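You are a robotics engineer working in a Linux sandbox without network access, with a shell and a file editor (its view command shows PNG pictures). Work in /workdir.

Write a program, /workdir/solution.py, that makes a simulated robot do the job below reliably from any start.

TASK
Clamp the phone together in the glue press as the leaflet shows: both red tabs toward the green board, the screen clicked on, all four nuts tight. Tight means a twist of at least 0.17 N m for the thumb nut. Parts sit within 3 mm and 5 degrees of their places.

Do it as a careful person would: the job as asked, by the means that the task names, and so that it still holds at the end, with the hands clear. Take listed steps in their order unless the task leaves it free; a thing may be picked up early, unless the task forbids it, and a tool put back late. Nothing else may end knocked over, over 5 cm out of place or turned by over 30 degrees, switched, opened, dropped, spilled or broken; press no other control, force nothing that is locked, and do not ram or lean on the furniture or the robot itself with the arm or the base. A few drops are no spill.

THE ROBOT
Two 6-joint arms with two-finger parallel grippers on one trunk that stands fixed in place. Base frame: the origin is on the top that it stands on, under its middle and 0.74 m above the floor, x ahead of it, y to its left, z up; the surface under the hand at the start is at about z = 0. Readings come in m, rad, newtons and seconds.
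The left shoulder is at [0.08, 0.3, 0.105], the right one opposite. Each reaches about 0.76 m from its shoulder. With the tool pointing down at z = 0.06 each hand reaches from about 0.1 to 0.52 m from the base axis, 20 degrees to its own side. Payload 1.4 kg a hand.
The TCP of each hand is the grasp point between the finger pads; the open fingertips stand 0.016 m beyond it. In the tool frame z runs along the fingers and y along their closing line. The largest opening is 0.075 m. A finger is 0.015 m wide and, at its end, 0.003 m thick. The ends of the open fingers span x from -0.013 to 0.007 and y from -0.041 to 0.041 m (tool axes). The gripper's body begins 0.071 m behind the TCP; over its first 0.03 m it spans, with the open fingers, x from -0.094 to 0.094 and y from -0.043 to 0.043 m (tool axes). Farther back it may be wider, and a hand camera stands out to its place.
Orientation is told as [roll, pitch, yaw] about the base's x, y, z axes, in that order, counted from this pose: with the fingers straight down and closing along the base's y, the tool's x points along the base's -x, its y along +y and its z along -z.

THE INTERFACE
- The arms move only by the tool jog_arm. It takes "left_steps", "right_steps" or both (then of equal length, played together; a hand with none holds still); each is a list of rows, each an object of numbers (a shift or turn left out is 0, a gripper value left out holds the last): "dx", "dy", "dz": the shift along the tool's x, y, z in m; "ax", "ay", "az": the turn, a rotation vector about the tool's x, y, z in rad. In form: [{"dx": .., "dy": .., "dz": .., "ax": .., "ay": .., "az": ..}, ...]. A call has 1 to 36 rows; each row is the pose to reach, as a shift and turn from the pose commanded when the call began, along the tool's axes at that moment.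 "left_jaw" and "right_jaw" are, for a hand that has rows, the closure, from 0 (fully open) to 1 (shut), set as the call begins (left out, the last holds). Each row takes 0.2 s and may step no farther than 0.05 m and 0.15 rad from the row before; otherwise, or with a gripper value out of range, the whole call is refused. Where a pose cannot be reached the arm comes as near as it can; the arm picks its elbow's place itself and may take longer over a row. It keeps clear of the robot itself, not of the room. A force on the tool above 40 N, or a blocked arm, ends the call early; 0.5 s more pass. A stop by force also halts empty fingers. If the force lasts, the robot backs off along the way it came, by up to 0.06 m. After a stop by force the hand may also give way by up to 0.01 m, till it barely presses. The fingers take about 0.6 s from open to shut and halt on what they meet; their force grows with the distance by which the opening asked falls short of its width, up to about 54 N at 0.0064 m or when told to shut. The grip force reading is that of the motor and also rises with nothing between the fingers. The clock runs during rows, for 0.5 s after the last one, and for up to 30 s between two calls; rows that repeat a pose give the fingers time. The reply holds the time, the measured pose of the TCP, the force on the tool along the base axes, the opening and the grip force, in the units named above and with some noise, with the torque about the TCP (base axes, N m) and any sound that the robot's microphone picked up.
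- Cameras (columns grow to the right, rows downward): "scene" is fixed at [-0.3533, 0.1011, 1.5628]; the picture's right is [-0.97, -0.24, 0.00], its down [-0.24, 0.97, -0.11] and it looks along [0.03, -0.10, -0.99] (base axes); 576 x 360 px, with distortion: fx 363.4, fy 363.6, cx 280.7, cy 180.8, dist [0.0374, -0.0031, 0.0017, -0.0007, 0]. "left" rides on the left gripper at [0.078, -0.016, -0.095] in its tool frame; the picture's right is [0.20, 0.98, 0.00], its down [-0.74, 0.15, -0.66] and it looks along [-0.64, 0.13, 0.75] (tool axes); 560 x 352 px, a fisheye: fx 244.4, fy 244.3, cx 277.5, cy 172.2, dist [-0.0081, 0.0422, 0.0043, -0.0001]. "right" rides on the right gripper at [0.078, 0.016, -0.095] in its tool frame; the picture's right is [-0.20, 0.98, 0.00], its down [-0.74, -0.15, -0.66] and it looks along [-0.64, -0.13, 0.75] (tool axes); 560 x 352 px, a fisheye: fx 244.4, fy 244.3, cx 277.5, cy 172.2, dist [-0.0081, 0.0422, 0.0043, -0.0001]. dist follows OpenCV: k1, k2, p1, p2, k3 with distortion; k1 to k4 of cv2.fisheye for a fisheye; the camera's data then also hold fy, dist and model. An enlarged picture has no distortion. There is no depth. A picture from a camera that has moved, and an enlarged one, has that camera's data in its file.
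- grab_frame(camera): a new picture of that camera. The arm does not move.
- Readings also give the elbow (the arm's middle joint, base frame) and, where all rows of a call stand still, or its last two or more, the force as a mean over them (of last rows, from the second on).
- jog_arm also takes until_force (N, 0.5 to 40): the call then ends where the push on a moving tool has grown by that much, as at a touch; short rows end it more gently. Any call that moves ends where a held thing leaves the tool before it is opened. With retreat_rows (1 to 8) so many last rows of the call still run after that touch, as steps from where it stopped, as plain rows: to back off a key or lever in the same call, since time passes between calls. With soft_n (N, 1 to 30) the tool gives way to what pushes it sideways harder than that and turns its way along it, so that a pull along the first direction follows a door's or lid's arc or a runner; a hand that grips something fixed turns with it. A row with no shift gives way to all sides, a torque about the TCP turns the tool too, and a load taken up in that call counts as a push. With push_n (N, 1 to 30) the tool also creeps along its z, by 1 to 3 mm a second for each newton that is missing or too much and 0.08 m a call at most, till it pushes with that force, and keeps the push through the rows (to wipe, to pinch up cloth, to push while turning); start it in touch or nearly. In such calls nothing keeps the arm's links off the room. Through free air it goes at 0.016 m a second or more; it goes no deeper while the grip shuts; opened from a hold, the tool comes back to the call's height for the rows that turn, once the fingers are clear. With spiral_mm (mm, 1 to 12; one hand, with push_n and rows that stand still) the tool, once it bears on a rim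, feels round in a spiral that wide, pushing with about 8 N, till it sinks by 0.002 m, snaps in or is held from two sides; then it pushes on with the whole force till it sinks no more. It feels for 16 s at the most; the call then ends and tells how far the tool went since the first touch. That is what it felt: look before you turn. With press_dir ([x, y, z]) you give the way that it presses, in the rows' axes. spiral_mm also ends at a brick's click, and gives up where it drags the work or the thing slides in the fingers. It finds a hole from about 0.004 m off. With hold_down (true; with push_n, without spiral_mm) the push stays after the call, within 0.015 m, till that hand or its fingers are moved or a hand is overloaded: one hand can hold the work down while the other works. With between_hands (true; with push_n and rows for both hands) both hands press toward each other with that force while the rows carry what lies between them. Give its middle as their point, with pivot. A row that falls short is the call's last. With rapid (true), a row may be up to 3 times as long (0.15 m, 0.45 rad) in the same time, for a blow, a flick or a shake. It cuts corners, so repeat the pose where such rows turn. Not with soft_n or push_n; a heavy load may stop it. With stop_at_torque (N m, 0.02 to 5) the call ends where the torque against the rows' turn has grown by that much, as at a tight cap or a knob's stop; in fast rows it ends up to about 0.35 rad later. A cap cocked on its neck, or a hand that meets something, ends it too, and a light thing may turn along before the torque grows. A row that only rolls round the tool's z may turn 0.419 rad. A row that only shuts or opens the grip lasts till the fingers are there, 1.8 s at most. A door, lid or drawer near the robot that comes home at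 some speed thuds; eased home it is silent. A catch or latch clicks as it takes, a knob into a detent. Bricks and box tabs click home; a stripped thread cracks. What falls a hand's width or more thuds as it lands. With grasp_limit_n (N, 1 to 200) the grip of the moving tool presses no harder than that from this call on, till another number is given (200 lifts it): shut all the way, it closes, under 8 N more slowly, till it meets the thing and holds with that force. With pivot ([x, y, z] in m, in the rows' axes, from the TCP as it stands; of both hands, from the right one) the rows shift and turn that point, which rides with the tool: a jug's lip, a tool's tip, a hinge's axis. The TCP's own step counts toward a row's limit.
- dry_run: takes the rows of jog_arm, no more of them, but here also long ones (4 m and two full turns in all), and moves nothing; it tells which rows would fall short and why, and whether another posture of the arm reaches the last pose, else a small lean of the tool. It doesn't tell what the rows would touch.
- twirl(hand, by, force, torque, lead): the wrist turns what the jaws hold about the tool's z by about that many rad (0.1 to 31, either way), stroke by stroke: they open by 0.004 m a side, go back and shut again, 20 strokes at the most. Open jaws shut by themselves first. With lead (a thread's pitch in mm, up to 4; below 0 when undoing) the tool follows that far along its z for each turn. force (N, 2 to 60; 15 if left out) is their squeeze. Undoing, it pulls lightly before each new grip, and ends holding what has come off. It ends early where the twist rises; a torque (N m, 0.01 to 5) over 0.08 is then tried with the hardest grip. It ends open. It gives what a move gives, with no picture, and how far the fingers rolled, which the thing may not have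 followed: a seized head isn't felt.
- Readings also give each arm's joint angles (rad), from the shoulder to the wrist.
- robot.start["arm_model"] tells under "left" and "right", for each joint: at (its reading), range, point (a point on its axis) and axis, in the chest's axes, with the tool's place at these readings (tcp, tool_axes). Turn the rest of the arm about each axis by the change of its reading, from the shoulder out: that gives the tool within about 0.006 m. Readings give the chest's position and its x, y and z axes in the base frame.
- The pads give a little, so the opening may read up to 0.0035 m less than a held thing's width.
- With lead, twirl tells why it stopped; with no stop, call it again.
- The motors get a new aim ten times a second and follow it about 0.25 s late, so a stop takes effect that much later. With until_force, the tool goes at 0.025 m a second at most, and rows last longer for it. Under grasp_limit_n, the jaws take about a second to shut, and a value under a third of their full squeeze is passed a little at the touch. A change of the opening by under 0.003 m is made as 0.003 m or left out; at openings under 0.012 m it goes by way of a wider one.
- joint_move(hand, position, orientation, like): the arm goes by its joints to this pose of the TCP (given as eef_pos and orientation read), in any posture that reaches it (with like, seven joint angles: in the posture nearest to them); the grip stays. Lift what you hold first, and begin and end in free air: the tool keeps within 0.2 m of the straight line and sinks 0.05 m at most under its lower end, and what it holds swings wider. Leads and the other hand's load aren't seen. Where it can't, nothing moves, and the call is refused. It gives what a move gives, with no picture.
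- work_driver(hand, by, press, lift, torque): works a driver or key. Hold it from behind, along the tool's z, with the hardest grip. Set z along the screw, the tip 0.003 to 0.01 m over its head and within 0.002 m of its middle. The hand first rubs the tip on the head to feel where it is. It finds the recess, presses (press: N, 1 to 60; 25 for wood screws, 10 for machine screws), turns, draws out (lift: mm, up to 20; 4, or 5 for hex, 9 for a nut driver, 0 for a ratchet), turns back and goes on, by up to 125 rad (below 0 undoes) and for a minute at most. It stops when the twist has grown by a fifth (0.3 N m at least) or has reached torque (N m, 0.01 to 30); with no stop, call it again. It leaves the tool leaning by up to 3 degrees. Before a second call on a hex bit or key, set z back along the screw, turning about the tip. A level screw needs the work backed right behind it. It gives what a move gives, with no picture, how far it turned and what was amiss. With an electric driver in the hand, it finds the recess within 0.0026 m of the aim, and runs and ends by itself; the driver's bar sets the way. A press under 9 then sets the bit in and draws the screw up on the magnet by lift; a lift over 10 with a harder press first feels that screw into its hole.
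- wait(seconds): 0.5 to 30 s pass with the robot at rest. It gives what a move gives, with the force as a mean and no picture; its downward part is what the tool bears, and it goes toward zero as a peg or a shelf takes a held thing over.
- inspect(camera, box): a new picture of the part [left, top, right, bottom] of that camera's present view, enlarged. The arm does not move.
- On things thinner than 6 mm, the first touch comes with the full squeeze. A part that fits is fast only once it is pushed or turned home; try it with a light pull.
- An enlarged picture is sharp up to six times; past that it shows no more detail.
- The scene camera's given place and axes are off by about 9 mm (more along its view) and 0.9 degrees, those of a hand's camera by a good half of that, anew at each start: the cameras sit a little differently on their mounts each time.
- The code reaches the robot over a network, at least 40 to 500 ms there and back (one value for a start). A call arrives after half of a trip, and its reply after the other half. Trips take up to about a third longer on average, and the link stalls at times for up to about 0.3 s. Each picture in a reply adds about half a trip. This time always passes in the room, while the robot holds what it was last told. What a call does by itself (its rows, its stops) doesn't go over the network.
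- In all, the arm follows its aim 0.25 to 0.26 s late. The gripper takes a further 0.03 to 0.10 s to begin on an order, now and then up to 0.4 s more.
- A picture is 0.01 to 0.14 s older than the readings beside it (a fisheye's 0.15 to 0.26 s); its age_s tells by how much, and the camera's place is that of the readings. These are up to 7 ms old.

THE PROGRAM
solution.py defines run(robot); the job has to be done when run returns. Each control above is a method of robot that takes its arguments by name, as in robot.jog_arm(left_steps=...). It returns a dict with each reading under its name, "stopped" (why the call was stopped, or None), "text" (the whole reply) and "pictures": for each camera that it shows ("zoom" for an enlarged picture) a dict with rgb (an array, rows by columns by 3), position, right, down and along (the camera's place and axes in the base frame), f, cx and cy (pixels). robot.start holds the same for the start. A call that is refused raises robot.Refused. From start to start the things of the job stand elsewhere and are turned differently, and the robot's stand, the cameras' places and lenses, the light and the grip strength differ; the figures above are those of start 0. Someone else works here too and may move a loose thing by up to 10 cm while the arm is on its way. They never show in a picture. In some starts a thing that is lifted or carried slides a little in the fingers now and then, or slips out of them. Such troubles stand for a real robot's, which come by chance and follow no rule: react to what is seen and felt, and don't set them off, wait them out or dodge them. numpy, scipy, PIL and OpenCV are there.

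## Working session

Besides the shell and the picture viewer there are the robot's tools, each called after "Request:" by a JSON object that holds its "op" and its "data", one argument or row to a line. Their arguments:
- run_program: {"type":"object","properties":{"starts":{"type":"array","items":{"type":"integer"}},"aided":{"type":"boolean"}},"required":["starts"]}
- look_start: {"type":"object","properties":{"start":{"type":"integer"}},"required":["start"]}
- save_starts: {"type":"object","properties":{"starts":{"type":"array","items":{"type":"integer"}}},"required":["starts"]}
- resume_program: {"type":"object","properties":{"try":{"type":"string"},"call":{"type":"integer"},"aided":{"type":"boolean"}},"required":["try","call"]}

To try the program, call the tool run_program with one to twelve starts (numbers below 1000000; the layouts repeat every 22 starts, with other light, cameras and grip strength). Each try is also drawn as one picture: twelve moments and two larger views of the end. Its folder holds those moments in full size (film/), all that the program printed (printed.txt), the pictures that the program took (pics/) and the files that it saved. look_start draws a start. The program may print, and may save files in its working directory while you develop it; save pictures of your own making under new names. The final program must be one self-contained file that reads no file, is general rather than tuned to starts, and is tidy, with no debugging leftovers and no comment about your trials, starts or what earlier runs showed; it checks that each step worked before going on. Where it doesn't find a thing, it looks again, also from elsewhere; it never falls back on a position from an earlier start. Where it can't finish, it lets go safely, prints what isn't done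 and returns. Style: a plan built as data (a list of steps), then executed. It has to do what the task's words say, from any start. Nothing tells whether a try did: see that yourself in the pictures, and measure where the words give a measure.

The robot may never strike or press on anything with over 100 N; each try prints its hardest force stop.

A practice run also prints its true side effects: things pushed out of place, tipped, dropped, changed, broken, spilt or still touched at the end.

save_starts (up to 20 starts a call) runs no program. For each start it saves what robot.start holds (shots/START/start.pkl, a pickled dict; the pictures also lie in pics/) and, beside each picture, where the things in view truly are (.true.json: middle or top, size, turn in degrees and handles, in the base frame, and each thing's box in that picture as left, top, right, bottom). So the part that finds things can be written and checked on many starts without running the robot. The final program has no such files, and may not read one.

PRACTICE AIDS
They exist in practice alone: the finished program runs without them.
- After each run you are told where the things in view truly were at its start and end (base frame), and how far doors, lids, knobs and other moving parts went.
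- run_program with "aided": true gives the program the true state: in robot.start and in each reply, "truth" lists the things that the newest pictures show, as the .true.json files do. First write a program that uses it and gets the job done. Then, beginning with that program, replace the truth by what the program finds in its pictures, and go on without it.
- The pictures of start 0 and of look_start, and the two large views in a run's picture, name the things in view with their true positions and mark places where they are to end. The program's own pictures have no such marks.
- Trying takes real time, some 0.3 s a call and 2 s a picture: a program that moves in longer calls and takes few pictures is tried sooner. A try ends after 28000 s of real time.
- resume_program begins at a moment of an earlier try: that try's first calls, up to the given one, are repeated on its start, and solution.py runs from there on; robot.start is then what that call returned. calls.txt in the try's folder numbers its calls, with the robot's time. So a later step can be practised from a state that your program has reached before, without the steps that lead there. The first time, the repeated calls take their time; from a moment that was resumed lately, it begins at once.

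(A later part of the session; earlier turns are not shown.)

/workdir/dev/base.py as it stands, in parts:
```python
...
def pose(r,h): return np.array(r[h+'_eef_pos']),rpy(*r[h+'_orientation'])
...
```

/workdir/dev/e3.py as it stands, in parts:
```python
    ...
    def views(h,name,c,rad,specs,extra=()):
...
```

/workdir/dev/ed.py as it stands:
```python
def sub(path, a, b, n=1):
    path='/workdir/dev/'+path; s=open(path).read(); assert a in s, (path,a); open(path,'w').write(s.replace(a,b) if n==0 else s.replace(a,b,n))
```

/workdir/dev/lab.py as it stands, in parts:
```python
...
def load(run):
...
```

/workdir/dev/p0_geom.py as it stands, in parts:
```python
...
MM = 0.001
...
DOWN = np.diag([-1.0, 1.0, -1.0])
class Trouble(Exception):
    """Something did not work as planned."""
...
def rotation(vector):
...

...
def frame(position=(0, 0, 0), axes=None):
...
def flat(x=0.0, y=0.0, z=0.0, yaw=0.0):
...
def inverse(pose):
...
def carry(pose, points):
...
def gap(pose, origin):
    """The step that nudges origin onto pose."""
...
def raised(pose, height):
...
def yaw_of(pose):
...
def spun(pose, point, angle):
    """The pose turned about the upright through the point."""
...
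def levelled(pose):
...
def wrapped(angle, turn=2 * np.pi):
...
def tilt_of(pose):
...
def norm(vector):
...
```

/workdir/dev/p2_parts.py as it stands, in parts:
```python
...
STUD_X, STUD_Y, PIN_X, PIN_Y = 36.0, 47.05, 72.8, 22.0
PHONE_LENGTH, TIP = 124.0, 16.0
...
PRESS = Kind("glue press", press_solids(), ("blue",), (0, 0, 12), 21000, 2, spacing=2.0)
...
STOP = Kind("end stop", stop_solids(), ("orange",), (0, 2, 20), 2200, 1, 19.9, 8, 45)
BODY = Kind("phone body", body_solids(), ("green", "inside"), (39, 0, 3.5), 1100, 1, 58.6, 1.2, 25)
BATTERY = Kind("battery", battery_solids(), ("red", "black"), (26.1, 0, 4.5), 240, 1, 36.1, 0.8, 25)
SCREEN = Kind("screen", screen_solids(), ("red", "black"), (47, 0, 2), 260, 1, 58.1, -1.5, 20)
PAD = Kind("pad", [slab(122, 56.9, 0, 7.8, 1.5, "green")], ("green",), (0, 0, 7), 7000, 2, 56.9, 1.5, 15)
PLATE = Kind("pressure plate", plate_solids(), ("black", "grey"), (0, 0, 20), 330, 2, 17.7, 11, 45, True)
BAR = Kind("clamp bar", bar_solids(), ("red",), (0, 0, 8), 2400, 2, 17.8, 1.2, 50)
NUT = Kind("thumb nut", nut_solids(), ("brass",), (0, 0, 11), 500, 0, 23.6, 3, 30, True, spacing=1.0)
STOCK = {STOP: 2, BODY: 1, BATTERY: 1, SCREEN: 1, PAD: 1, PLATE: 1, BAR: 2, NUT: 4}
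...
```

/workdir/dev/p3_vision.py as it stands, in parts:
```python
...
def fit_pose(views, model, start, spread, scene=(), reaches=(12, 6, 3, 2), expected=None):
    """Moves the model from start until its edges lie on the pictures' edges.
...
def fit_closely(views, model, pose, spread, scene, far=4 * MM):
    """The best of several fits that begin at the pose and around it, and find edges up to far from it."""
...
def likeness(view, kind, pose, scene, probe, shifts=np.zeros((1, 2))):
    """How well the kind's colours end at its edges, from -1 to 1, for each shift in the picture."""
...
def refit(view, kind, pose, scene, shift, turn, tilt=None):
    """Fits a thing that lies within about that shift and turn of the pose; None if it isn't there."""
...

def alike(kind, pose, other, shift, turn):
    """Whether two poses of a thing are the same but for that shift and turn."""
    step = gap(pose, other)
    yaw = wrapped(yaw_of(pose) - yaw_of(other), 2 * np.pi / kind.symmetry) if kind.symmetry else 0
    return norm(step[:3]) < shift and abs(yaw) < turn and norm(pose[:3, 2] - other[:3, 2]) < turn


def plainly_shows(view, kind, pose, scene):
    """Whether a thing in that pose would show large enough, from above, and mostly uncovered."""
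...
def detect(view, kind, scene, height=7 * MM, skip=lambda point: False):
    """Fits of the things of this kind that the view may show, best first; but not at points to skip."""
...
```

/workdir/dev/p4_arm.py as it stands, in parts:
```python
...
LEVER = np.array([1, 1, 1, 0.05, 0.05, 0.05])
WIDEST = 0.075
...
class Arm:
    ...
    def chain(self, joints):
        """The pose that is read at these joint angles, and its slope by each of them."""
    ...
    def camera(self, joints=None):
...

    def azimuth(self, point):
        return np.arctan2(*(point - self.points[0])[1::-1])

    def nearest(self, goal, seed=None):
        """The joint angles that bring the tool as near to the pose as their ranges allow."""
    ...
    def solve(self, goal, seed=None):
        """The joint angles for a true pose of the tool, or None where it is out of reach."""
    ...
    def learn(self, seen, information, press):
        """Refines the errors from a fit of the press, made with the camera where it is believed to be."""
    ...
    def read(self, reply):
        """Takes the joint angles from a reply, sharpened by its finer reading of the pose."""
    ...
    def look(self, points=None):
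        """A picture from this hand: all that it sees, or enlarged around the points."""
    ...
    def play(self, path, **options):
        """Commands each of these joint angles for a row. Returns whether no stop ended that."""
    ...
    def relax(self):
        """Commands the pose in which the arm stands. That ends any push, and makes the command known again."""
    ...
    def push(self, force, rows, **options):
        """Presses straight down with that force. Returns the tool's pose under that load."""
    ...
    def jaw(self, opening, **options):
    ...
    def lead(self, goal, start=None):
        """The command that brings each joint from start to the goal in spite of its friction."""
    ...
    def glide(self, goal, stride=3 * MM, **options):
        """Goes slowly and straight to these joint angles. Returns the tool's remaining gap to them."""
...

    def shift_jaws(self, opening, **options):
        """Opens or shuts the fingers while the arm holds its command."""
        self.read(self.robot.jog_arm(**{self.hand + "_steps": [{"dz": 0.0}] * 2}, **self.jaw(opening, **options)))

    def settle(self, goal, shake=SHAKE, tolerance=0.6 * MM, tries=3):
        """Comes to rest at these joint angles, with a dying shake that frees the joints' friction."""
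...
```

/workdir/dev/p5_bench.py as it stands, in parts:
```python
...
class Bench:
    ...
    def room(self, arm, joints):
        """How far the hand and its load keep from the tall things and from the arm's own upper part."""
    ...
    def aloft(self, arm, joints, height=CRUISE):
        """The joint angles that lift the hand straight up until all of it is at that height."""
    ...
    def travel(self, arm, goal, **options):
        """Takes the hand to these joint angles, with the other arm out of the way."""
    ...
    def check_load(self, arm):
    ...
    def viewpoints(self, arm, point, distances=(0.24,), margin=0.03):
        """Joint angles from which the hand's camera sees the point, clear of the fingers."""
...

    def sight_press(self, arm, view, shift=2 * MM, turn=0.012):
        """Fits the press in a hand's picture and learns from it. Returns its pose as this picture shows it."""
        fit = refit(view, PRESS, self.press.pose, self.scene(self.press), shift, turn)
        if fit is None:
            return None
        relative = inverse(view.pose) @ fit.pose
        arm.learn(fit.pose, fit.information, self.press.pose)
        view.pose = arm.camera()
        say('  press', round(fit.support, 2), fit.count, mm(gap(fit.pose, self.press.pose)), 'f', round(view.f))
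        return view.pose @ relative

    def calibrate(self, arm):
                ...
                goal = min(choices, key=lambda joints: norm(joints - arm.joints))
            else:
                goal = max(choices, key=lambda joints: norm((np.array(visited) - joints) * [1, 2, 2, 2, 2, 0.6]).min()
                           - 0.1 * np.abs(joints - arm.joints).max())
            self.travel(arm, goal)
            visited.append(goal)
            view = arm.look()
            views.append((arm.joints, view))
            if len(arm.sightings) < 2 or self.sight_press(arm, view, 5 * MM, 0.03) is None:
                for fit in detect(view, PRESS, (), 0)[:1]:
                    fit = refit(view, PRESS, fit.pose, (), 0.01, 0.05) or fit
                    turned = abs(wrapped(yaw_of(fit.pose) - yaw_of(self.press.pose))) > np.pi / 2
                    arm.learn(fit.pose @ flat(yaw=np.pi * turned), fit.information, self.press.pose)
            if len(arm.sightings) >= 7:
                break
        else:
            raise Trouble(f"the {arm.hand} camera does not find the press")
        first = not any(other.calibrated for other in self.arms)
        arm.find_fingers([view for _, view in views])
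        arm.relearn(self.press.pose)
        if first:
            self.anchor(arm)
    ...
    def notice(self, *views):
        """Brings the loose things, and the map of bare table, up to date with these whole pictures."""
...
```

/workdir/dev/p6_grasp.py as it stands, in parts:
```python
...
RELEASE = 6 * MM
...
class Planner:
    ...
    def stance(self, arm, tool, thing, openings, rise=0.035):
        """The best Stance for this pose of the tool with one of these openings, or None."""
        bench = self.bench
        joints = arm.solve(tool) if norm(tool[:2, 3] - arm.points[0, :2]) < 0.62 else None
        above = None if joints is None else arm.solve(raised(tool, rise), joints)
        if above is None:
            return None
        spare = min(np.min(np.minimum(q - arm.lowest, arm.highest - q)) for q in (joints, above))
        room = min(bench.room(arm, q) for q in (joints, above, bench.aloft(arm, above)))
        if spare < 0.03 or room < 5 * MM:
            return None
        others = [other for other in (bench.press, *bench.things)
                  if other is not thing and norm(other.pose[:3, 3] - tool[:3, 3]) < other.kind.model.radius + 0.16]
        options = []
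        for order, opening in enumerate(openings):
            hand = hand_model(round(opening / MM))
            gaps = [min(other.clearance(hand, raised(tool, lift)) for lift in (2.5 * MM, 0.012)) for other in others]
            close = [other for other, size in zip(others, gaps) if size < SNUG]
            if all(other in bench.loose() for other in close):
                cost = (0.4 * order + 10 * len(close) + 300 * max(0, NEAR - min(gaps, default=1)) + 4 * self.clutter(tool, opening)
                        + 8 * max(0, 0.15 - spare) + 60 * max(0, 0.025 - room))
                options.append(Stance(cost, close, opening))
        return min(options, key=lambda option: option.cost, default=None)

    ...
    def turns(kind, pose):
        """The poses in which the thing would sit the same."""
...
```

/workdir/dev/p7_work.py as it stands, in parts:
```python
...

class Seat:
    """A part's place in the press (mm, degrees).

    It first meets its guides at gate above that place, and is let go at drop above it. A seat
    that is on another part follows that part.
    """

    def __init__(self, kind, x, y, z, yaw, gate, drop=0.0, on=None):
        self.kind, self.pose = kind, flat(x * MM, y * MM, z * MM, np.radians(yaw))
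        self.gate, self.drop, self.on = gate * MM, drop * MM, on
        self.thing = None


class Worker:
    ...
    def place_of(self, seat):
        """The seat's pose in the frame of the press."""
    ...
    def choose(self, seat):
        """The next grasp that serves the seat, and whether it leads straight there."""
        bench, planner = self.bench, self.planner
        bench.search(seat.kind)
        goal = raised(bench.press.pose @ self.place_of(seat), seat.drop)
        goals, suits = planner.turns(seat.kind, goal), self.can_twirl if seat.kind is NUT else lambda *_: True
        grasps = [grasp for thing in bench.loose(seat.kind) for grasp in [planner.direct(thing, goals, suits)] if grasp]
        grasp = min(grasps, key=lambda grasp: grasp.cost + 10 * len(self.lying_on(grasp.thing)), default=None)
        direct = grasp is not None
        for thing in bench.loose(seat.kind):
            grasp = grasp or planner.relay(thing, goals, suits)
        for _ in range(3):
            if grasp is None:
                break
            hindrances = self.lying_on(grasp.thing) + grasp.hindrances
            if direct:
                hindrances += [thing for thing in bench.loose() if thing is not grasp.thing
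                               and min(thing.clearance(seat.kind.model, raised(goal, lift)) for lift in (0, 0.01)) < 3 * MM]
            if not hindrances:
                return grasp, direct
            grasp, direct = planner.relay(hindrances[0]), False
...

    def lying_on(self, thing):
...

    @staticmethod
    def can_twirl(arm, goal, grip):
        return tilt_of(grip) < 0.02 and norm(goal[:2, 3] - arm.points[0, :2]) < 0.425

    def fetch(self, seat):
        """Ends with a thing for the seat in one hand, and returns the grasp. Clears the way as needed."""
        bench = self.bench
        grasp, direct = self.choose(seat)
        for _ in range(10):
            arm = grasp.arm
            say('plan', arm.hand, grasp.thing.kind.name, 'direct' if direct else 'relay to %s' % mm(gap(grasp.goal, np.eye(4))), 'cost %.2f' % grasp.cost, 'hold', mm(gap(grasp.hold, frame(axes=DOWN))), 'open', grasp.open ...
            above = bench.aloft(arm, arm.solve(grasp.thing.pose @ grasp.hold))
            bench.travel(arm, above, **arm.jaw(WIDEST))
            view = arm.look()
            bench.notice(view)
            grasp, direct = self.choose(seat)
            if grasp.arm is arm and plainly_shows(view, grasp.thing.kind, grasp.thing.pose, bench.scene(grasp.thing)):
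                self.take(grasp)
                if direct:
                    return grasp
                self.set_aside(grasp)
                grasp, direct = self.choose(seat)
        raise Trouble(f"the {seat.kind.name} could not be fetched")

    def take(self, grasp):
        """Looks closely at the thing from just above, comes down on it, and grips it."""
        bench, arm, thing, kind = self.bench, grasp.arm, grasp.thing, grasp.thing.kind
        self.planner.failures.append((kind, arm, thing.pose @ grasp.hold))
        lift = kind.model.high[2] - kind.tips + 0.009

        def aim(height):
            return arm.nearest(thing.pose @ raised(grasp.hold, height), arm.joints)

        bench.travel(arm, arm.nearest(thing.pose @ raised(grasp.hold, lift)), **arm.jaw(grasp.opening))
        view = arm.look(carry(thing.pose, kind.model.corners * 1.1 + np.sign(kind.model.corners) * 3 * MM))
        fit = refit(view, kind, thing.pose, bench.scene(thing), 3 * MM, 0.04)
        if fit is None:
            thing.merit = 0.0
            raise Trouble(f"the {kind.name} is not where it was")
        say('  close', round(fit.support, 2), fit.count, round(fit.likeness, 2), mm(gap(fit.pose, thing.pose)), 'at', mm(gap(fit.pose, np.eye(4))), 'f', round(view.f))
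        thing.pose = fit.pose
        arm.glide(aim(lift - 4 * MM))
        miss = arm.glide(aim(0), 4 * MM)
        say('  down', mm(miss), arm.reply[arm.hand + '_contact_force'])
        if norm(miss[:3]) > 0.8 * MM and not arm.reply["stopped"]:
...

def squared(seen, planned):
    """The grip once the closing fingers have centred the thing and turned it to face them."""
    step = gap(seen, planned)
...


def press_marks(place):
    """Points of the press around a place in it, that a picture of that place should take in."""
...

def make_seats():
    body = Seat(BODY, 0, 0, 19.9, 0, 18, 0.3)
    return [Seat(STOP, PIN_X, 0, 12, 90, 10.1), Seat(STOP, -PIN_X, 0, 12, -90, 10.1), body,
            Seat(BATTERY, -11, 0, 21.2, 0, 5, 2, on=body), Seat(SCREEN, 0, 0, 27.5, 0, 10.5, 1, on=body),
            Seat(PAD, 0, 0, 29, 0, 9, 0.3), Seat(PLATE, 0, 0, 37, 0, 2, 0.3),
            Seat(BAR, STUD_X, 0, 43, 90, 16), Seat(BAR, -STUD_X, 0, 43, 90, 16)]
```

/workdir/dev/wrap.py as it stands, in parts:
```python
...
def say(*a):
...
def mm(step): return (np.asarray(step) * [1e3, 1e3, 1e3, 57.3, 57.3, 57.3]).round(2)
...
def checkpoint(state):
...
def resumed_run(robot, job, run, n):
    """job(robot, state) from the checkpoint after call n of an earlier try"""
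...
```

```bash
cd /workdir/dev && python - <<'EOF'
s=open('p7_work.py').read()
head=s[:s.index('    @staticmethod\n    def can_twirl')]
head=head.replace('''        goals, suits = planner.turns(seat.kind, goal), self.can_twirl if seat.kind is NUT else lambda *_: True
''','''        goals, suits = planner.turns(seat.kind, goal), self.can_turn(goal) if seat.kind is NUT else lambda *_: True
''')
rest='''    def fetch(self, seat):
        """Ends with a thing for the seat in one hand, and returns the grasp. Clears the way as needed."""
        bench = self.bench
        grasp, direct = self.choose(seat)
        for _ in range(10):
            arm = grasp.arm
            say('plan', arm.hand, grasp.thing.kind.name, 'direct' if direct else 'relay to %s' % mm(gap(grasp.goal, np.eye(4))), 'cost %.2f' % grasp.cost, 'hold', mm(gap(grasp.hold, frame(axes=DOWN))), 'open', grasp.opening)
            above = bench.aloft(arm, arm.solve(grasp.thing.pose @ grasp.hold))
            bench.travel(arm, above, **arm.jaw(WIDEST))
            view = arm.look()
            bench.notice(view)
            grasp, direct = self.choose(seat)
            if grasp.arm is arm and plainly_shows(view, grasp.thing.kind, grasp.thing.pose, bench.scene(grasp.thing)):
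                self.take(grasp)
                if direct:
                    return grasp
                self.set_aside(arm, grasp.goal)
                grasp, direct = self.choose(seat)
        raise Trouble(f"the {seat.kind.name} could not be fetched")

    def take(self, grasp):
        """Looks closely at the thing from just above, comes down on it, and grips it."""
        bench, arm, thing, kind = self.bench, grasp.arm, grasp.thing, grasp.thing.kind
        self.planner.failures.append((kind, arm, thing.pose @ grasp.hold))
        lift = kind.model.high[2] - kind.tips + 0.009

        def aim(height):
            return arm.nearest(thing.pose @ raised(grasp.hold, height), arm.joints)

        bench.travel(arm, arm.nearest(thing.pose @ raised(grasp.hold, lift)), **arm.jaw(grasp.opening))
        view = arm.look(carry(thing.pose, kind.model.corners * 1.1 + np.sign(kind.model.corners) * 3 * MM))
        fit = fit_resting(view, kind, thing.pose, bench.scene(thing))
        if fit is None:
            thing.merit = 0.0
            raise Trouble(f"the {kind.name} is not where it was")
        say('  close', round(fit.support, 2), fit.count, mm(gap(fit.pose, thing.pose)), 'at', mm(gap(fit.pose, np.eye(4))), 'f', round(view.f))
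        thing.pose = fit.pose
        arm.glide(aim(lift - 4 * MM))
        miss = arm.glide(aim(0), 4 * MM, until_force=TOUCH)
        say('  down', mm(miss), arm.reply[arm.hand + '_contact_force'])
        if norm(miss[:3]) > 2 * MM:
            miss = arm.glide(aim(0), until_force=TOUCH)
            say('  down', mm(miss), arm.reply[arm.hand + '_contact_force'])
        if miss[2] < -3 * MM:
            raise Trouble(f"the fingers did not get down beside the {kind.name}")
        arm.shift_jaws(0, grasp_limit_n=kind.squeeze)
        arm.load, arm.grip = thing, squared(inverse(arm.tool()) @ thing.pose, grasp.grip)
        say('  grip', arm.opening, arm.reply[arm.hand + '_finger_force'], mm(gap(arm.grip, grasp.grip)))
        bench.check_load(arm)
        arm.rise(0.012)
        bench.check_load(arm)
        self.planner.failures.pop()

    def sight_load(self, arm, view):
        """Fits the held thing in a picture from its hand."""
        thing, tool = arm.load, arm.tool()
        turn, fits = np.kron(np.eye(2), tool[:3, :3]), []
        for size in (1, 4, 10):
            spread = np.array([1.2 * MM * size, 0.5 * MM, 1.2 * MM * size, 0.012, 0.03 * size, 0.012])
            fits.append(fit_closely([view], thing.kind.model, tool @ arm.grip, turn @ np.diag(spread ** 2) @ turn.T,
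                                    self.bench.scene(thing), 3 * MM * size ** 0.7))
        fit = max(fits, key=lambda fit: fit.weight - 4 * fits.index(fit))
        say('  load', fits.index(fit), round(fit.support, 2), fit.count, mm(gap(inverse(tool) @ fit.pose, arm.grip)))
        if fit.support < 0.6 or fit.count < 25:
            raise Trouble(f"the {thing.kind.name} does not sit in the fingers as it should")
        arm.grip = inverse(tool) @ fit.pose

    def let_go(self, arm):
        thing, arm.load = arm.load, None
        thing.pose = arm.tool() @ arm.grip
        arm.shift_jaws(thing.kind.width + RELEASE)
        arm.rise(thing.kind.model.high[2] - thing.kind.tips + 0.006)
        return thing

    def set_aside(self, arm, spot):
        tool = spot @ inverse(arm.grip)
        self.bench.travel(arm, arm.nearest(raised(tool, 0.012)))
        arm.glide(arm.nearest(raised(tool, max(0.5 * MM, MM - arm.load.kind.tips)), arm.joints), until_force=TOUCH)
        self.let_go(arm).pose = spot

    def survey_press(self, arm, around):
        """An enlarged picture around these points, and the pose in which this hand now sees the press."""
        whole, view = arm.look(), arm.look(around)
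        press = self.bench.sight_press(arm, [view, whole])
        if press is None:
            raise Trouble("the press does not show where it should")
        return view, press

    def insert(self, grasp, seat):
        """Brings the held thing over its seat, lines it up by sight, and lowers it in. Returns where the seat is."""
        bench, arm = self.bench, grasp.arm
        place = inverse(bench.press.pose) @ raised(grasp.goal, -seat.drop)
        hover, press = seat.gate + 0.008, bench.press.pose

        def aim(height):
            goal = press @ raised(place, height)
            return arm.nearest(goal @ inverse(arm.grip), None if height == hover else arm.joints)

        def height_now():
            return (inverse(press @ place) @ arm.tool() @ arm.grip)[2, 3]

        for _ in range(5):
            bench.travel(arm, aim(hover))
            view, press = self.survey_press(arm, np.vstack([carry(arm.tool() @ arm.grip, seat.kind.model.corners),
                                                            carry(press, press_marks(place))]))
            self.sight_load(arm, view)
            say('  off', mm(gap(arm.tool(aim(hover)), arm.tool())))
            if arm.solve(press @ place @ inverse(arm.grip), arm.joints) is None:
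                break
            if norm(gap(arm.tool(aim(hover)), arm.tool()) * LEVER) > 5 * MM:
                continue
            arm.settle(aim(seat.gate + 4 * MM))
            say('  settled', mm(gap(arm.tool() @ arm.grip, press @ raised(place, seat.gate + 4 * MM))))
            for height in sorted({max(seat.gate - 4 * MM, seat.drop), seat.drop}, reverse=True):
                arm.glide(aim(height), 2 * MM, until_force=TOUCH)
                say('  lowered', round(height / MM, 1), mm(gap(arm.tool() @ arm.grip, press @ raised(place, height))), arm.reply[arm.hand + '_contact_force'])
                if height_now() > height + seat.slack:
                    arm.push(6, 2, spiral_mm=4)
                    say('  spiral', mm(gap(arm.tool() @ arm.grip, press @ place)))
                    break
            bench.check_load(arm)
            if height_now() < seat.drop + seat.slack:
                return press @ place
        raise Trouble(f"the {seat.kind.name} does not go into its place")

    def seated(self, seat, thing, view, press):
        """Whether the view, which shows the press in that pose, shows the thing in its seat."""
        bench = self.bench
        shift = press @ inverse(bench.press.pose)
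        place = min(self.planner.turns(seat.kind, bench.press.pose @ self.place_of(seat)),
                    key=lambda pose: norm(gap(pose, thing.pose)))
        fit = fit_resting(view, seat.kind, shift @ place, bench.scene(thing), 2 * MM)
        if fit is None:
            thing.merit = 0.0
            return False
        thing.pose = inverse(shift) @ fit.pose
        miss = gap(thing.pose, place)
        say('  seat', seat.kind.name, round(fit.support, 2), fit.count, mm(gap(inverse(bench.press.pose) @ thing.pose, inverse(bench.press.pose) @ place)))
        return norm(miss[:2]) < 2.2 * MM and abs(miss[2]) < 2 * MM and norm(miss[3:]) < 0.05

    def check_seat(self, arm, seat, thing):
        """Looks, from a second place if need be, whether the thing sits in its seat."""
        bench = self.bench
        for joints in itertools.chain([bench.aloft(arm, arm.joints)],
                                      itertools.islice(bench.viewpoints(arm, thing.pose[:3, 3], (0.2,)), 1)):
            bench.travel(arm, joints, **arm.jaw(WIDEST))
            if self.seated(seat, thing, *self.survey_press(arm, carry(bench.press.pose, PRESS.model.corners * [0.9, 0.9, 1]))):
                thing.done, seat.thing = True, thing
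                return
        raise Trouble(f"the {seat.kind.name} does not sit in its place")

    def fit_part(self, seat):
        grasp = self.fetch(seat)
        self.insert(grasp, seat)
        self.check_seat(grasp.arm, seat, self.let_go(grasp.arm))

    # The screen's clips

    def click(self, seat):
        """Presses on the middle of the screen with shut fingers until its clips snap."""
        bench, screen = self.bench, seat.thing
        tools = [levelled(screen.pose) @ frame((0, 0, SCREEN.model.high[2] + TIP * MM), rotation((0, 0, yaw)) @ DOWN)
                 for yaw in np.arange(8) * np.pi / 4]
        options = [(stance.cost + 0.4 * arm.parked + 0.1 * norm(gap(tool, arm.tool())), arm, tool)
                   for arm in bench.arms for tool in tools for stance in [self.planner.stance(arm, tool, screen, [0.0])] if stance]
        if not options:
            raise Trouble("the screen is out of reach")
        _, arm, tool = min(options, key=lambda option: option[0])
        bench.travel(arm, arm.nearest(raised(tool, 0.012)), **arm.jaw(0, grasp_limit_n=20))
        arm.glide(arm.nearest(raised(tool, MM), arm.joints), until_force=TOUCH)
        for force in (12, 22, 26, 30):
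            if not self.clicked():
                say('  pressed', mm(gap(arm.push(force, 14), tool)))
        arm.rise(0.015)
        if not self.clicked():
            raise Trouble("the screen has not clicked on")

    def clicked(self):
        return any(arm.snaps for arm in self.bench.arms)

    # The nuts

    def sweep(self, arm, point):
        """The longest run of yaws, clockwise, through which the upright hand can turn a nut at that point."""
        def free(yaw):
            joints = arm.solve(over_nut(point, yaw))
            return (joints is not None and arm.solve(raised(over_nut(point, yaw), 0.025), joints) is not None
                    and arm.spare(joints) > 0.04 and self.bench.room(arm, joints) > 0.01)

        yaws = arm.azimuth(point) + np.arange(2.2, -2.2, -TURN_STEP)
        return max((list(run) for good, run in itertools.groupby(yaws, free) if good), key=len, default=[])

    def can_turn(self, goal):
        """A test of whether a grasp leaves the hand upright at the goal, with room for a long first stroke."""
        sweeps = {arm: self.sweep(arm, goal[:3, 3]) for arm in self.bench.arms}

        def suits(arm, goal, grip):
            yaw = yaw_of((goal @ inverse(grip))[:3, :3] @ DOWN)
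            return tilt_of(grip) < 0.02 and any(abs(wrapped(yaw - free)) < TURN_STEP / 2 for free in sweeps[arm][:-14])

        return suits

    def stroke(self, arm, tool, point, angle, step=TURN_STEP, **options):
        """Turns the hand clockwise about the point, beginning in the pose tool. Returns whether nothing stopped it."""
        path = [arm.nearest(tool, arm.joints)]
        for share in np.linspace(0, 1, int(abs(angle) / step) + 2)[1:]:
            path.append(arm.nearest(spun(tool, point, -angle * share), path[-1]))
        return arm.play([arm.lead(b, a) for a, b in zip(path, path[1:])] + [path[-1]], **options)

    def start_nut(self, seat):
        """Sets a nut on the stud and turns it until a light pull shows that the thread holds it."""
        bench = self.bench
        grasp = self.fetch(seat)
        arm = grasp.arm
        for _ in range(4):
            place = self.insert(grasp, seat)
            point, tool = place[:3, 3], raised(place, -MM) @ inverse(arm.grip)
            angle = (yaw_of(tool[:3, :3] @ DOWN) - self.sweep(arm, point)[-1]) % (2 * np.pi)
            self.stroke(arm, tool, point, angle, stop_at_torque=0.2)
            before = arm.tool()
            arm.rise(5 * MM)
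            say('  pull', round(angle, 2), mm(gap(arm.tool(), before)), arm.reply[arm.hand + '_contact_force'], mm(gap(before @ arm.grip, place)))
            if gap(arm.tool(), before)[2] < 2.5 * MM:
                arm.relax()
                thing = self.let_go(arm)
                thing.pose = bench.press.pose @ seat.pose
                return self.check_seat(arm, seat, thing)
        raise Trouble("the nut does not catch its thread")

    def sight_nut(self, arm, seat):
        """Where this hand now sees the foot of the seat's nut."""
        bench, nut = self.bench, seat.thing
        view, press = self.survey_press(arm, np.vstack([carry(nut.pose, NUT.model.corners * 1.3), carry(bench.press.pose, press_marks(seat.pose))]))
        shift = press @ inverse(bench.press.pose)
        expected = shift @ flat(*(bench.press.pose @ seat.pose)[:2, 3], nut.pose[2, 3])
        fit = fit_closely([view], NUT.model, expected, [0.3 * MM, 0.3 * MM, 3 * MM, 0.003, 0.003, 0.001], bench.scene(nut))
        say('  nut', round(fit.support, 2), fit.count, mm(gap(fit.pose, expected)), 'z %.1f' % ((inverse(press) @ fit.pose)[2, 3] / MM))
        if fit.support < 0.5:
            raise Trouble("a nut does not show on its stud")
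        nut.pose = inverse(shift) @ fit.pose
        return fit.pose[:3, 3]

    def screw(self, seat, angle, torque, step=TURN_STEP):
        """Turns a nut on, stroke by stroke, by that angle or until it takes that torque.

        Returns how far it went, and whether the torque was reached.
        """
        bench, nut = self.bench, seat.thing
        sweeps = {arm: self.sweep(arm, nut.pose[:3, 3]) for arm in bench.arms}
        arm = max(bench.arms, key=lambda arm: min(len(sweeps[arm]), 22) - 6 * arm.parked)
        if len(sweeps[arm]) < 4:
            raise Trouble("a nut is out of reach")
        spare = max(0, len(sweeps[arm]) - 25) // 2
        first, length = sweeps[arm][spare], sweeps[arm][spare] - sweeps[arm][-1 - spare]
        bench.travel(arm, arm.nearest(raised(over_nut(nut.pose[:3, 3], first), 0.02)), **arm.jaw(AROUND_NUT))
        point, turned, tight = self.sight_nut(arm, seat), 0.0, False
        arm.glide(arm.nearest(over_nut(point, first), arm.joints), 4 * MM, until_force=TOUCH)
        while True:
            arm.shift_jaws(0, grasp_limit_n=NUT.squeeze)
            if abs(arm.opening - NUT.width) > 3 * MM:
                raise Trouble("the fingers have missed the nut")
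            start = arm.tool()
            tight = not self.stroke(arm, over_nut(point, first), point, min(length, angle - turned), step, stop_at_torque=torque)
            gone = wrapped(yaw_of(start) - yaw_of(arm.tool()) - 2) + 2
            turned, point = turned + gone, point - (0, 0, gone * PITCH / (2 * np.pi))
            say('  stroke %.2f of %.1f' % (gone, turned), arm.opening, mm(gap(start, over_nut(point, first)))[:3], mm(gap(arm.tool(), over_nut(point, first)))[:3], arm.reply[arm.hand + '_contact_force'], arm.reply[arm.hand + '_ft_torque'])
            arm.shift_jaws(AROUND_NUT)
            if tight or turned > angle - 0.3:
                break
            self.stroke(arm, over_nut(point, first - gone), point, -gone)
        nut.pose = raised(nut.pose, -turned * PITCH / (2 * np.pi))
        arm.rise(0.02)
        return turned, tight


def over_nut(point, yaw):
    """The pose of the upright tool that holds a nut whose foot is at the point."""
    return flat(*point, yaw) @ frame((0, 0, NUT.tips + TIP * MM), DOWN)


'''
tail=s[s.index('def squared('):s.index('def make_seats')]+'''def make_seats():
    body = Seat(BODY, 0, 0, 20, 0, 18, 0.3)
    return [Seat(STOP, PIN_X, 0, 12, 90, 10.1), Seat(STOP, -PIN_X, 0, 12, -90, 10.1), body,
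            Seat(BATTERY, -10.5, 0, 22, 0, 4.5, 0, 1.3, on=body), Seat(SCREEN, 0, 0, 28, 0, 10, 0.3, on=body),
            Seat(PAD, 0, 0, 29, 0, 9, 0.3), Seat(PLATE, 0, 0, 37, 0, 1, 0.5),
            Seat(BAR, STUD_X, 0, 43, 90, 16, 1), Seat(BAR, -STUD_X, 0, 43, 90, 16, 1),
            *(Seat(NUT, x * STUD_X, y * STUD_Y, 58.2, 0, 0.8) for x, y in ((1, 1), (-1, -1), (1, -1), (-1, 1)))]
'''
head=head.replace('''class Seat:''','''TOUCH = 14.0
PITCH, TURN_STEP, AROUND_NUT = 1.0 * MM, 0.135, 0.038


class Seat:''').replace("drop=0.0, on=None","drop=0.0, slack=2.2, on=None").replace("self.gate, self.drop, self.on = gate * MM, drop * MM, on","self.gate, self.drop, self.slack, self.on = gate * MM, drop * MM, slack * MM, on")
open('p7_work.py','w').write(head+rest+tail)
from ed import sub
sub('p4_arm.py','''    def shift_jaws(''','''    def rise(self, height):
        self.glide(self.nearest(raised(self.tool(), height), self.joints), 5 * MM)

    def shift_jaws(''')
sub('p4_arm.py','''    def azimuth(''','''    def spare(self, joints):
        """How far the joints are from the ends of their ranges."""
        return np.minimum(joints - self.lowest, self.highest - joints).min()

    def azimuth(''')
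sub('p6_grasp.py',"min(np.min(np.minimum(q - arm.lowest, arm.highest - q)) for q in (joints, above))","min(arm.spare(joints), arm.spare(above))")
sub('p3_vision.py','''def alike(''','''def fit_resting(view, kind, pose, scene, shift=3 * MM):
    """Fits a thing in a close picture: level, unless it clearly leans. None if it isn't there."""
    turn = 0.04 if kind.symmetry else 0.001
    level = fit_closely([view], kind.model, levelled(pose), [shift] * 3 + [0.012, 0.012, turn], scene)
    leaning = fit_closely([view], kind.model, pose, [2 * shift] * 3 + [0.15, 0.15, 2 * turn], scene, 8 * MM)
    fit = leaning if leaning.weight > 1.12 * level.weight + 3 else level
    good = fit.support > 0.55 and fit.count > 20 and likeness(view, kind, fit.pose, scene, 1.5 * MM)[0] > 0.25
    return fit if good else None


def alike(''')
sub('p5_bench.py','''    def sight_press(self, arm, view, shift=2 * MM, turn=0.012):
        """Fits the press in a hand's picture and learns from it. Returns its pose as this picture shows it."""
        fit = refit(view, PRESS, self.press.pose, self.scene(self.press), shift, turn)
        if fit is None:
            return None
        relative = inverse(view.pose) @ fit.pose
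        arm.learn(fit.pose, fit.information, self.press.pose)
        view.pose = arm.camera()
        say('  press', round(fit.support, 2), fit.count, mm(gap(fit.pose, self.press.pose)), 'f', round(view.f))
        return view.pose @ relative
''','''    def sight_press(self, arm, views):
        """Fits the press in a hand's pictures from one place, and learns from it. Returns its pose as they show it."""
        spread, scene = [2 * MM] * 3 + [0.012] * 3, self.scene(self.press)
        fit = max((fit_pose(views, PRESS.model, self.press.pose, spread, scene, (reach, reach // 2, 5, 3, 2))
                   for reach in (8, 22)), key=lambda fit: fit.weight)
        say('  press', round(fit.support, 2), fit.count, mm(gap(fit.pose, self.press.pose)), 'f', round(views[0].f))
        if fit.support < 0.6 or fit.count < 60:
            return None
        relative = inverse(views[0].pose) @ fit.pose
        arm.learn(fit.pose, fit.information, self.press.pose)
        for view in views:
            view.pose = arm.camera()
        return arm.camera() @ relative
''')
sub('p5_bench.py','''            if len(arm.sightings) < 2 or self.sight_press(arm, view, 5 * MM, 0.03) is None:
                for fit in detect(view, PRESS, (), 0)[:1]:
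                    fit = refit(view, PRESS, fit.pose, (), 0.01, 0.05) or fit
                    turned = abs(wrapped(yaw_of(fit.pose) - yaw_of(self.press.pose))) > np.pi / 2
                    arm.learn(fit.pose @ flat(yaw=np.pi * turned), fit.information, self.press.pose)
''','''            fit = len(arm.sightings) > 1 and refit(view, PRESS, self.press.pose, self.scene(self.press), 5 * MM, 0.03)
            for rough in () if fit else detect(view, PRESS, (), 0)[:1]:
                fit = refit(view, PRESS, rough.pose, (), 0.01, 0.05) or rough
            if fit:
                say('  press', round(fit.support, 2), fit.count, mm(gap(fit.pose, self.press.pose)))
                turned = abs(wrapped(yaw_of(fit.pose) - yaw_of(self.press.pose))) > np.pi / 2
                arm.learn(fit.pose @ flat(yaw=np.pi * turned), fit.information, self.press.pose)
''')
sub('p2_parts.py','("brass",), (0, 0, 11), 500, 0, 23.6, 3, 30','("brass",), (0, 0, 11), 500, 0, 23.6, 3.5, 30')
EOF
cat > e10.py <<'EOF'
def job(robot, state):
    global W
    W, _ = state; w = W; bench = w.bench; seats = make_seats()
    for a in bench.arms: a.snaps = 1
    for seat in seats[9:]:
        say('=====', seat.pose[:2, 3])
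        w.start_nut(seat); checkpoint((w, seats))
        w.screw(seat, 22, 0.12); checkpoint((w, seats))
def run(robot): resumed_run(robot, job, '012_start0', 258)
EOF
cd ..; ls runs/012_start0/ck*; dev/build.sh dev/e10.py
```

```text
runs/012_start0/ck_258.pkl
runs/012_start0/ck_267.pkl
runs/012_start0/ck_273.pkl
runs/012_start0/ck_278.pkl
runs/012_start0/ck_280.pkl
runs/012_start0/ck_282.pkl
runs/012_start0/ck_284.pkl
```

Request:
{"op": "resume_program", "data": {
  "try": "012_start0",
  "call": 258
}}

```text
start 0: the program ran to its end; ended at 1109 s after 179 calls; force stops 0; side effects: none; picture: runs/013_start0/film.png
truly, at the start (base frame, m): end stop middle [0.433, -0.056, 0.013], turned 12.0 degrees; end stop middle [0.349, -0.11, 0.013], turned 180.0 degrees; open phone body middle [0.238, 0.121, 0.015], turned -91.0 degrees; slim battery middle [0.11, -0.015, 0.002], turned 87.0 degrees; press pad middle [0.247, -0.312, 0.016], turned -85.0 degrees; pressure plate middle [0.347, -0.294, 0.025], turned 83.0 degrees; clamp bar middle [0.411, -0.298, 0.017], turned 5.0 degrees; clamp bar middle [0.461, -0.293, 0.017], turned 5.0 degrees; replacement screen middle [0.334, 0.12, 0.013], turned -91.0 degrees; thumb nut middle [0.179, 0.006, 0.007], turned -65.0 degrees; thumb nut middle [0.089, 0.181, 0.007], turned 2.0 degrees; thumb nut middle [0.239, 0.024, 0.007], turned 79.0 degrees; thumb nut middle [0.151, -0.137, 0.007], turned 92.0 degrees; parts rest middle [0.349, -0.303, 0.006], turned -85.0 degrees; scrap tray middle [0.37, 0.41, 0.012], turned -90.0 degrees; parts rest middle [0.331, 0.12, 0.006], turned -91.0 degrees
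truly, at the end (base frame, m): end stop middle [0.265, -0.157, 0.025], turned -90.0 degrees; end stop middle [0.265, -0.023, 0.025], turned 90.0 degrees; open phone body middle [0.265, -0.091, 0.023], turned -90.0 degrees; press pad middle [0.264, -0.09, 0.033], turned -90.0 degrees; pressure plate middle [0.264, -0.09, 0.05], turned 90.0 degrees; clamp bar middle [0.265, -0.126, 0.048], turned -90.0 degrees; clamp bar middle [0.266, -0.054, 0.048], turned 90.0 degrees; replacement screen middle [0.265, -0.091, 0.028], turned -90.0 degrees; thumb nut middle [0.218, -0.054, 0.062], turned 52.0 degrees; thumb nut middle [0.008, 0.162, 0.007], turned 2.0 degrees; thumb nut middle [0.218, -0.126, 0.062], turned 102.0 degrees; thumb nut middle [0.312, -0.126, 0.062], turned 80.0 degrees; cracked lcd middle [0.24, 0.42, 0.015], turned -90.0 degrees; cover thumb screw middle [0.255, 0.557, 0.044], turned -90.0 degrees; parts rest middle [0.24, 0.42, 0.006], turned -90.0 degrees; handset back cover middle [0.255, 0.61, 0.038], turned -90.0 degrees
00 t=958 r=479]   nut 0.94 101 [ 0.05 -0.26 -0.24  0.    0.02 -0.  ] z 57.5
[#403 t=970 r=497]   stroke 3.35 of 3.4 0.0224 [ 0.72 -1.17 -1.23] [ 0.99 -1.09 -1.11] [0.3, 0.3, -0.3] [0.06, -0.16, 0.03]
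[#407 t=985 r=525]   stroke 3.35 of 6.7 0.0228 [-0.4  -0.4   0.82] [ 0.6  -0.53  0.2 ] [2.4, 1.2, 0.4] [0.03, 0.06, 0.06]
[#411 t=1000 r=551]   stroke 3.35 of 10.1 0.0224 [-0.53 -0.03 -0.08] [ 0.42 -0.28 -0.5 ] [0.0, -0.9, 0.8] [0.14, -0.13, 0.05]
[#415 t=1015 r=573]   stroke 3.36 of 13.4 0.0224 [ 0.1  -0.5   0.43] [ 0.02 -0.08  0.07] [0.0, -0.5, 0.4] [0.11, -0.06, 0.1]
[#419 t=1030 r=590]   stroke 3.35 of 16.8 0.0228 [-0.17 -0.69  1.89] [ 0.2  -0.27  1.25] [1.3, -0.2, 1.2] [0.08, -0.08, 0.02]
[#423 t=1045 r=605]   stroke 3.36 of 20.1 0.0224 [-1.13 -0.05 -0.26] [ 0.96 -0.76 -0.4 ] [1.3, 0.3, -0.4] [0.05, -0.03, 0.03]
[#427 t=1058 r=615]   stroke 1.84 of 22.0 0.0228 [-1.28  0.23  0.3 ] [ 1.37  0.22 -0.27] [-0.9, -1.4, 0.6] [0.14, 0.07, 0.04]
[#429 t=1061 r=618] ===== [-0.036   0.0471]
[#429 t=1061 r=626] plan right thumb nut relay to [360. -30.   0.   0.   0. -45.] cost 1.96 hold [  6.94  -2.87  19.97   5.5   27.64 -22.05] open 0.0376
[#432 t=1074 r=634] things GONE []
#434 jog_arm None right hand out of reach, approached as far as the arm can: row 2 (row 2: the arm would meet the robot's body; short by 0.007 m and 0.0 rad)
#436 jog_arm None right hand out of reach, approached as far as the arm can: row 1 (row 1: the arm would meet the robot's body; short by 0.021 m and 0.017 rad)
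Traceback (most recent call last):
  File "solution.py", line 1853, in resumed_run
    try: job(ROBOT, load_state(d + 'ck_%03d.pkl' % n))
         ~~~^^^^^^^^^^^^^^^^^^^^^^^^^^^^^^^^^^^^^^^^^^
  File "solution.py", line 1865, in job
    w.start_nut(seat); checkpoint((w, seats))
    ~~~~~~~~~~~^^^^^^
  File "solution.py", line 1690, in start_nut
    grasp = self.fetch(seat)
  File "solution.py", line 1491, in fetch
    self.take(grasp)
    ~~~~~~~~~^^^^^^^
  File "solution.py", line 1507, in take
    bench.travel(arm, arm.nearest(thing.pose @ raised(grasp.hold, lift)), **arm.jaw(grasp.opening))
    ~~~~~~~~~~~~^^^^^^^^^^^^^^^^^^^^^^^^^^^^^^^^^^^^^^^^^^^^^^^^^^^^^^^^^^^^^^^^^^^^^^^^^^^^^^^^^^^
  File "solution.py", line 1050, in travel
    self.drive(arm, goal, **options)
    ~~~~~~~~~~^^^^^^^^^^^^^^^^^^^^^^
  File "solution.py", line 1063, in drive
    raise Trouble(f"the {arm.hand} arm did not get through")
<run_path>.Trouble: the right arm did not get through
[#437 t=1109 r=693] end
```

```bash
cd /workdir && cut -c1-200 runs/013_start0/printed.txt | head -92 | grep -v "press 0"; ls runs/013_start0/ck*
```

```text
[#258 t=584 r=0] ===== [0.036  0.0471]
[#258 t=584 r=2] plan right thumb nut direct cost 0.00 hold [  0.     0.    19.5    0.     0.   135.01] open 0.0376
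[#260 t=593 r=12] things GONE []
[#262 t=596 r=19]   close 0.91 98 [ 0.68 -2.07  3.02 -0.22 -0.48 -0.  ] at [ 146.01 -136.74    0.77    0.56   -0.22   -0.01] f 933
[#264 t=600 r=23]   down [ 0.51 -0.75 -0.33 -0.11 -0.13 -0.01] [-0.4, -0.7, 1.1]
[#265 t=602 r=25]   grip 0.0224 26.5 [ 0.04  0.   -0.85  0.   -0.21 -0.  ]
[#269 t=608 r=40]   load 0 0.99 72 [-0.06 -0.14 -0.13  0.4   0.36 -0.04]
[#269 t=608 r=40]   off [-1.79  0.67 -0.15  0.92 -0.03 -0.11]
[#272 t=620 r=58]   settled [-1.18  0.46 -0.51  0.09  0.18  0.06]
[#273 t=622 r=61]   lowered 0.0 [ 0.29 -1.68  0.86 -0.34  0.12 -0.05] [1.7, 2.8, 9.2]
[#275 t=627 r=72]   pull 2.15 [ 0.24 -1.28  2.36 -0.17 -0.02 -0.37] [-2.5, 1.5, -15.4] [   0.61    0.25    0.5     0.44    0.5  -122.47]
[#282 t=634 r=84]   seat thumb nut 0.89 96 [-0.28  0.28 -0.02  0.03  0.02  0.  ]
[#285 t=642 r=96]   nut 0.9 97 [ 0.53 -0.18 -0.79  0.05  0.    0.  ] z 57.4
[#288 t=652 r=109]   stroke 3.23 of 3.2 0.0224 [ 0.69 -0.88 -2.39] [ 0.98 -0.98 -1.87] [2.4, 1.8, -1.7] [0.08, -0.16, 0.03]
[#292 t=666 r=128]   stroke 3.22 of 6.4 0.0224 [-0.53 -0.   -0.16] [ 0.87 -0.47 -0.44] [3.2, 0.7, 0.2] [0.08, 0.03, 0.07]
[#296 t=681 r=141]   stroke 3.22 of 9.7 0.0224 [-0.1   0.    0.18] [ 0.58 -0.13 -0.73] [1.8, -0.2, 1.9] [0.13, -0.03, 0.04]
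[#300 t=696 r=158]   stroke 3.22 of 12.9 0.0224 [-0.21 -0.26 -1.11] [ 0.56 -0.06 -1.12] [1.7, 0.4, -0.5] [0.13, -0.09, 0.07]
[#304 t=711 r=177]   stroke 3.22 of 16.1 0.0224 [ 0.19 -0.63 -0.18] [ 0.82 -0.18 -0.49] [-0.7, -1.5, -0.2] [0.11, -0.1, 0.05]
[#308 t=726 r=194]   stroke 3.22 of 19.3 0.0224 [ 0.07 -0.68 -0.31] [ 0.39 -0.29 -0.59] [1.5, 0.6, -0.7] [0.11, -0.13, 0.05]
[#312 t=740 r=216]   stroke 2.66 of 22.0 0.0224 [ 0.54 -1.18 -0.09] [ 0.09 -0.4  -0.15] [2.9, 1.0, 0.4] [0.08, 0.05, 0.04]
[#314 t=743 r=220] ===== [-0.036  -0.0471]
[#314 t=743 r=222] plan right thumb nut direct cost 0.00 hold [ 0.   0.  19.5  0.   0.   0. ] open 0.0376
[#317 t=749 r=229] things GONE []
[#319 t=753 r=235]   close 0.89 96 [-1.11  1.03  1.79 -0.54  0.11 -0.  ] at [177.06   5.63   0.66   0.03  -0.41  -0.  ] f 934
[#321 t=756 r=239]   down [-0.16 -0.    0.05 -0.06 -0.03  0.12] [-0.1, 0.5, 1.3]
[#322 t=758 r=242]   grip 0.0228 25.7 [ 1.1   0.   -0.66  0.   -0.04  0.  ]
[#326 t=763 r=254]   load 0 0.95 75 [-0.56 -0.16 -0.51  0.21  0.08 -0.17]
[#326 t=763 r=254]   off [ 0.74 -1.79  2.32  0.47  0.12  0.02]
[#329 t=775 r=276]   settled [-0.29  0.48  0.2  -0.13 -0.02  0.32]
[#330 t=777 r=279]   lowered 0.0 [-0.44 -0.56  0.31 -0.02  0.32 -0.25] [0.4, 2.4, 1.7]
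[#332 t=782 r=285]   pull 1.88 [ 0.55 -0.86  1.96 -0.29 -0.23 -0.27] [-1.7, 0.5, -17.5] [  -0.62    0.46   -0.24    0.41    0.24 -106.48]
[#339 t=789 r=293]   seat thumb nut 0.95 103 [-0.41 -0.45 -0.38  0.44 -0.39 -0.  ]
[#343 t=798 r=301]   nut 0.97 105 [-0.06 -0.29 -0.1   0.03  0.    0.  ] z 57.7
[#346 t=811 r=313]   stroke 3.37 of 3.4 0.0224 [-0.99  0.31 -2.08] [ 1.26 -0.81 -1.55] [1.9, 1.7, -4.5] [0.08, -0.08, -0.01]
[#350 t=826 r=331]   stroke 3.36 of 6.7 0.0228 [ 0.22 -0.36  0.27] [0.47 0.17 0.22] [1.7, 1.4, 0.4] [0.02, 0.02, 0.02]
[#354 t=843 r=346]   stroke 3.35 of 10.1 0.0224 [-0.05 -0.54 -0.43] [ 0.98 -0.33 -0.83] [-0.5, -2.0, 0.8] [0.12, -0.05, 0.08]
[#358 t=857 r=358]   stroke 3.36 of 13.4 0.0228 [-0.39 -0.17  0.47] [ 0.73 -0.3  -0.04] [2.0, 0.1, 2.4] [0.12, -0.04, 0.09]
[#362 t=872 r=372]   stroke 3.36 of 16.8 0.0228 [-1.18  0.74  0.33] [ 1.7  -0.89  0.09] [1.4, 1.8, 0.1] [0.15, -0.08, 0.03]
[#366 t=888 r=389]   stroke 3.37 of 20.2 0.0224 [ 0.85 -0.71  1.03] [ 0.67 -0.21  0.22] [2.2, 1.2, 2.2] [-0.14, 0.04, 0.02]
[#370 t=902 r=404]   stroke 1.82 of 22.0 0.0228 [ 0.25 -0.65  0.07] [ 0.37 -0.58  0.13] [1.2, 2.4, 1.7] [0.04, 0.13, 0.06]
[#372 t=905 r=407] ===== [ 0.036  -0.0471]
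[#372 t=905 r=408] plan right thumb nut direct cost 0.00 hold [ 0.    0.   19.5   0.    0.   90.01] open 0.0376
[#375 t=910 r=414] things GONE []
[#377 t=913 r=419]   close 0.87 89 [ 0.3   0.4   2.67 -0.28 -0.06 -0.  ] at [236.56  23.06   1.21   0.38  -0.05  -0.01] f 926
[#379 t=917 r=422]   down [ 0.1   0.51 -1.01 -0.19 -0.05  0.05] [-0.1, -0.5, 0.5]
[#380 t=919 r=424]   grip 0.0224 26.1 [0.23 0.   0.   0.   0.17 0.  ]
[#384 t=924 r=435]   load 0 0.91 70 [ 0.76 -0.11  0.4   0.07 -0.69  0.16]
[#384 t=924 r=435]   off [ 4.06 -1.07  2.37 -0.53  0.61 -0.17]
[#387 t=936 r=451]   settled [ 0.48  0.26  0.94 -0.03 -0.06 -0.14]
[#388 t=938 r=453]   lowered 0.0 [-0.95  0.46  0.26  0.    0.27  0.07] [2.5, 2.9, 7.1]
[#390 t=943 r=462]   pull 2.05 [ 0.73 -1.23  2.18 -0.33 -0.2  -0.36] [-1.0, 2.1, -15.2] [  -0.59    0.35    0.11    0.05    0.21 -116.39]
[#397 t=950 r=470]   seat thumb nut 0.91 98 [ 0.07 -0.16 -0.5   0.3   0.09 -0.  ]
[#400 t=958 r=479]   nut 0.94 101 [ 0.05 -0.26 -0.24  0.    0.02 -0.  ] z 57.5
[#403 t=970 r=497]   stroke 3.35 of 3.4 0.0224 [ 0.72 -1.17 -1.23] [ 0.99 -1.09 -1.11] [0.3, 0.3, -0.3] [0.06, -0.16, 0.03]
[#407 t=985 r=525]   stroke 3.35 of 6.7 0.0228 [-0.4  -0.4   0.82] [ 0.6  -0.53  0.2 ] [2.4, 1.2, 0.4] [0.03, 0.06, 0.06]
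[#411 t=1000 r=551]   stroke 3.35 of 10.1 0.0224 [-0.53 -0.03 -0.08] [ 0.42 -0.28 -0.5 ] [0.0, -0.9, 0.8] [0.14, -0.13, 0.05]
[#415 t=1015 r=573]   stroke 3.36 of 13.4 0.0224 [ 0.1  -0.5   0.43] [ 0.02 -0.08  0.07] [0.0, -0.5, 0.4] [0.11, -0.06, 0.1]
[#419 t=1030 r=590]   stroke 3.35 of 16.8 0.0228 [-0.17 -0.69  1.89] [ 0.2  -0.27  1.25] [1.3, -0.2, 1.2] [0.08, -0.08, 0.02]
[#423 t=1045 r=605]   stroke 3.36 of 20.1 0.0224 [-1.13 -0.05 -0.26] [ 0.96 -0.76 -0.4 ] [1.3, 0.3, -0.4] [0.05, -0.03, 0.03]
[#427 t=1058 r=615]   stroke 1.84 of 22.0 0.0228 [-1.28  0.23  0.3 ] [ 1.37  0.22 -0.27] [-0.9, -1.4, 0.6] [0.14, 0.07, 0.04]
[#429 t=1061 r=618] ===== [-0.036   0.0471]
[#429 t=1061 r=626] plan right thumb nut relay to [360. -30.   0.   0.   0. -45.] cost 1.96 hold [  6.94  -2.87  19.97   5.5   27.64 -22.05] open 0.0376
[#432 t=1074 r=634] things GONE []
#434 jog_arm None right hand out of reach, approached as far as the arm can: row 2 (row 2: the arm would meet the robot's body; short by 0.007 m and 0.0 rad)
#436 jog_arm None right hand out of reach, approached as far as the arm can: row 1 (row 1: the arm would meet the robot's body; short by 0.021 m and 0.017 rad)
Traceback (most recent call last):
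  File "solution.py", line 1853, in resumed_run
    try: job(ROBOT, load_state(d + 'ck_%03d.pkl' % n))
         ~~~^^^^^^^^^^^^^^^^^^^^^^^^^^^^^^^^^^^^^^^^^^
  File "solution.py", line 1865, in job
    w.start_nut(seat); checkpoint((w, seats))
    ~~~~~~~~~~~^^^^^^
  File "solution.py", line 1690, in start_nut
    grasp = self.fetch(seat)
  File "solution.py", line 1491, in fetch
    self.take(grasp)
    ~~~~~~~~~^^^^^^^
  File "solution.py", line 1507, in take
    bench.travel(arm, arm.nearest(thing.pose @ raised(grasp.hold, lift)), **arm.jaw(grasp.opening))
    ~~~~~~~~~~~~^^^^^^^^^^^^^^^^^^^^^^^^^^^^^^^^^^^^^^^^^^^^^^^^^^^^^^^^^^^^^^^^^^^^^^^^^^^^^^^^^^^
  File "solution.py", line 1050, in travel
    self.drive(arm, goal, **options)
    ~~~~~~~~~~^^^^^^^^^^^^^^^^^^^^^^
runs/013_start0/ck_282.pkl
runs/013_start0/ck_314.pkl
runs/013_start0/ck_339.pkl
runs/013_start0/ck_372.pkl
runs/013_start0/ck_397.pkl
runs/013_start0/ck_429.pkl
```

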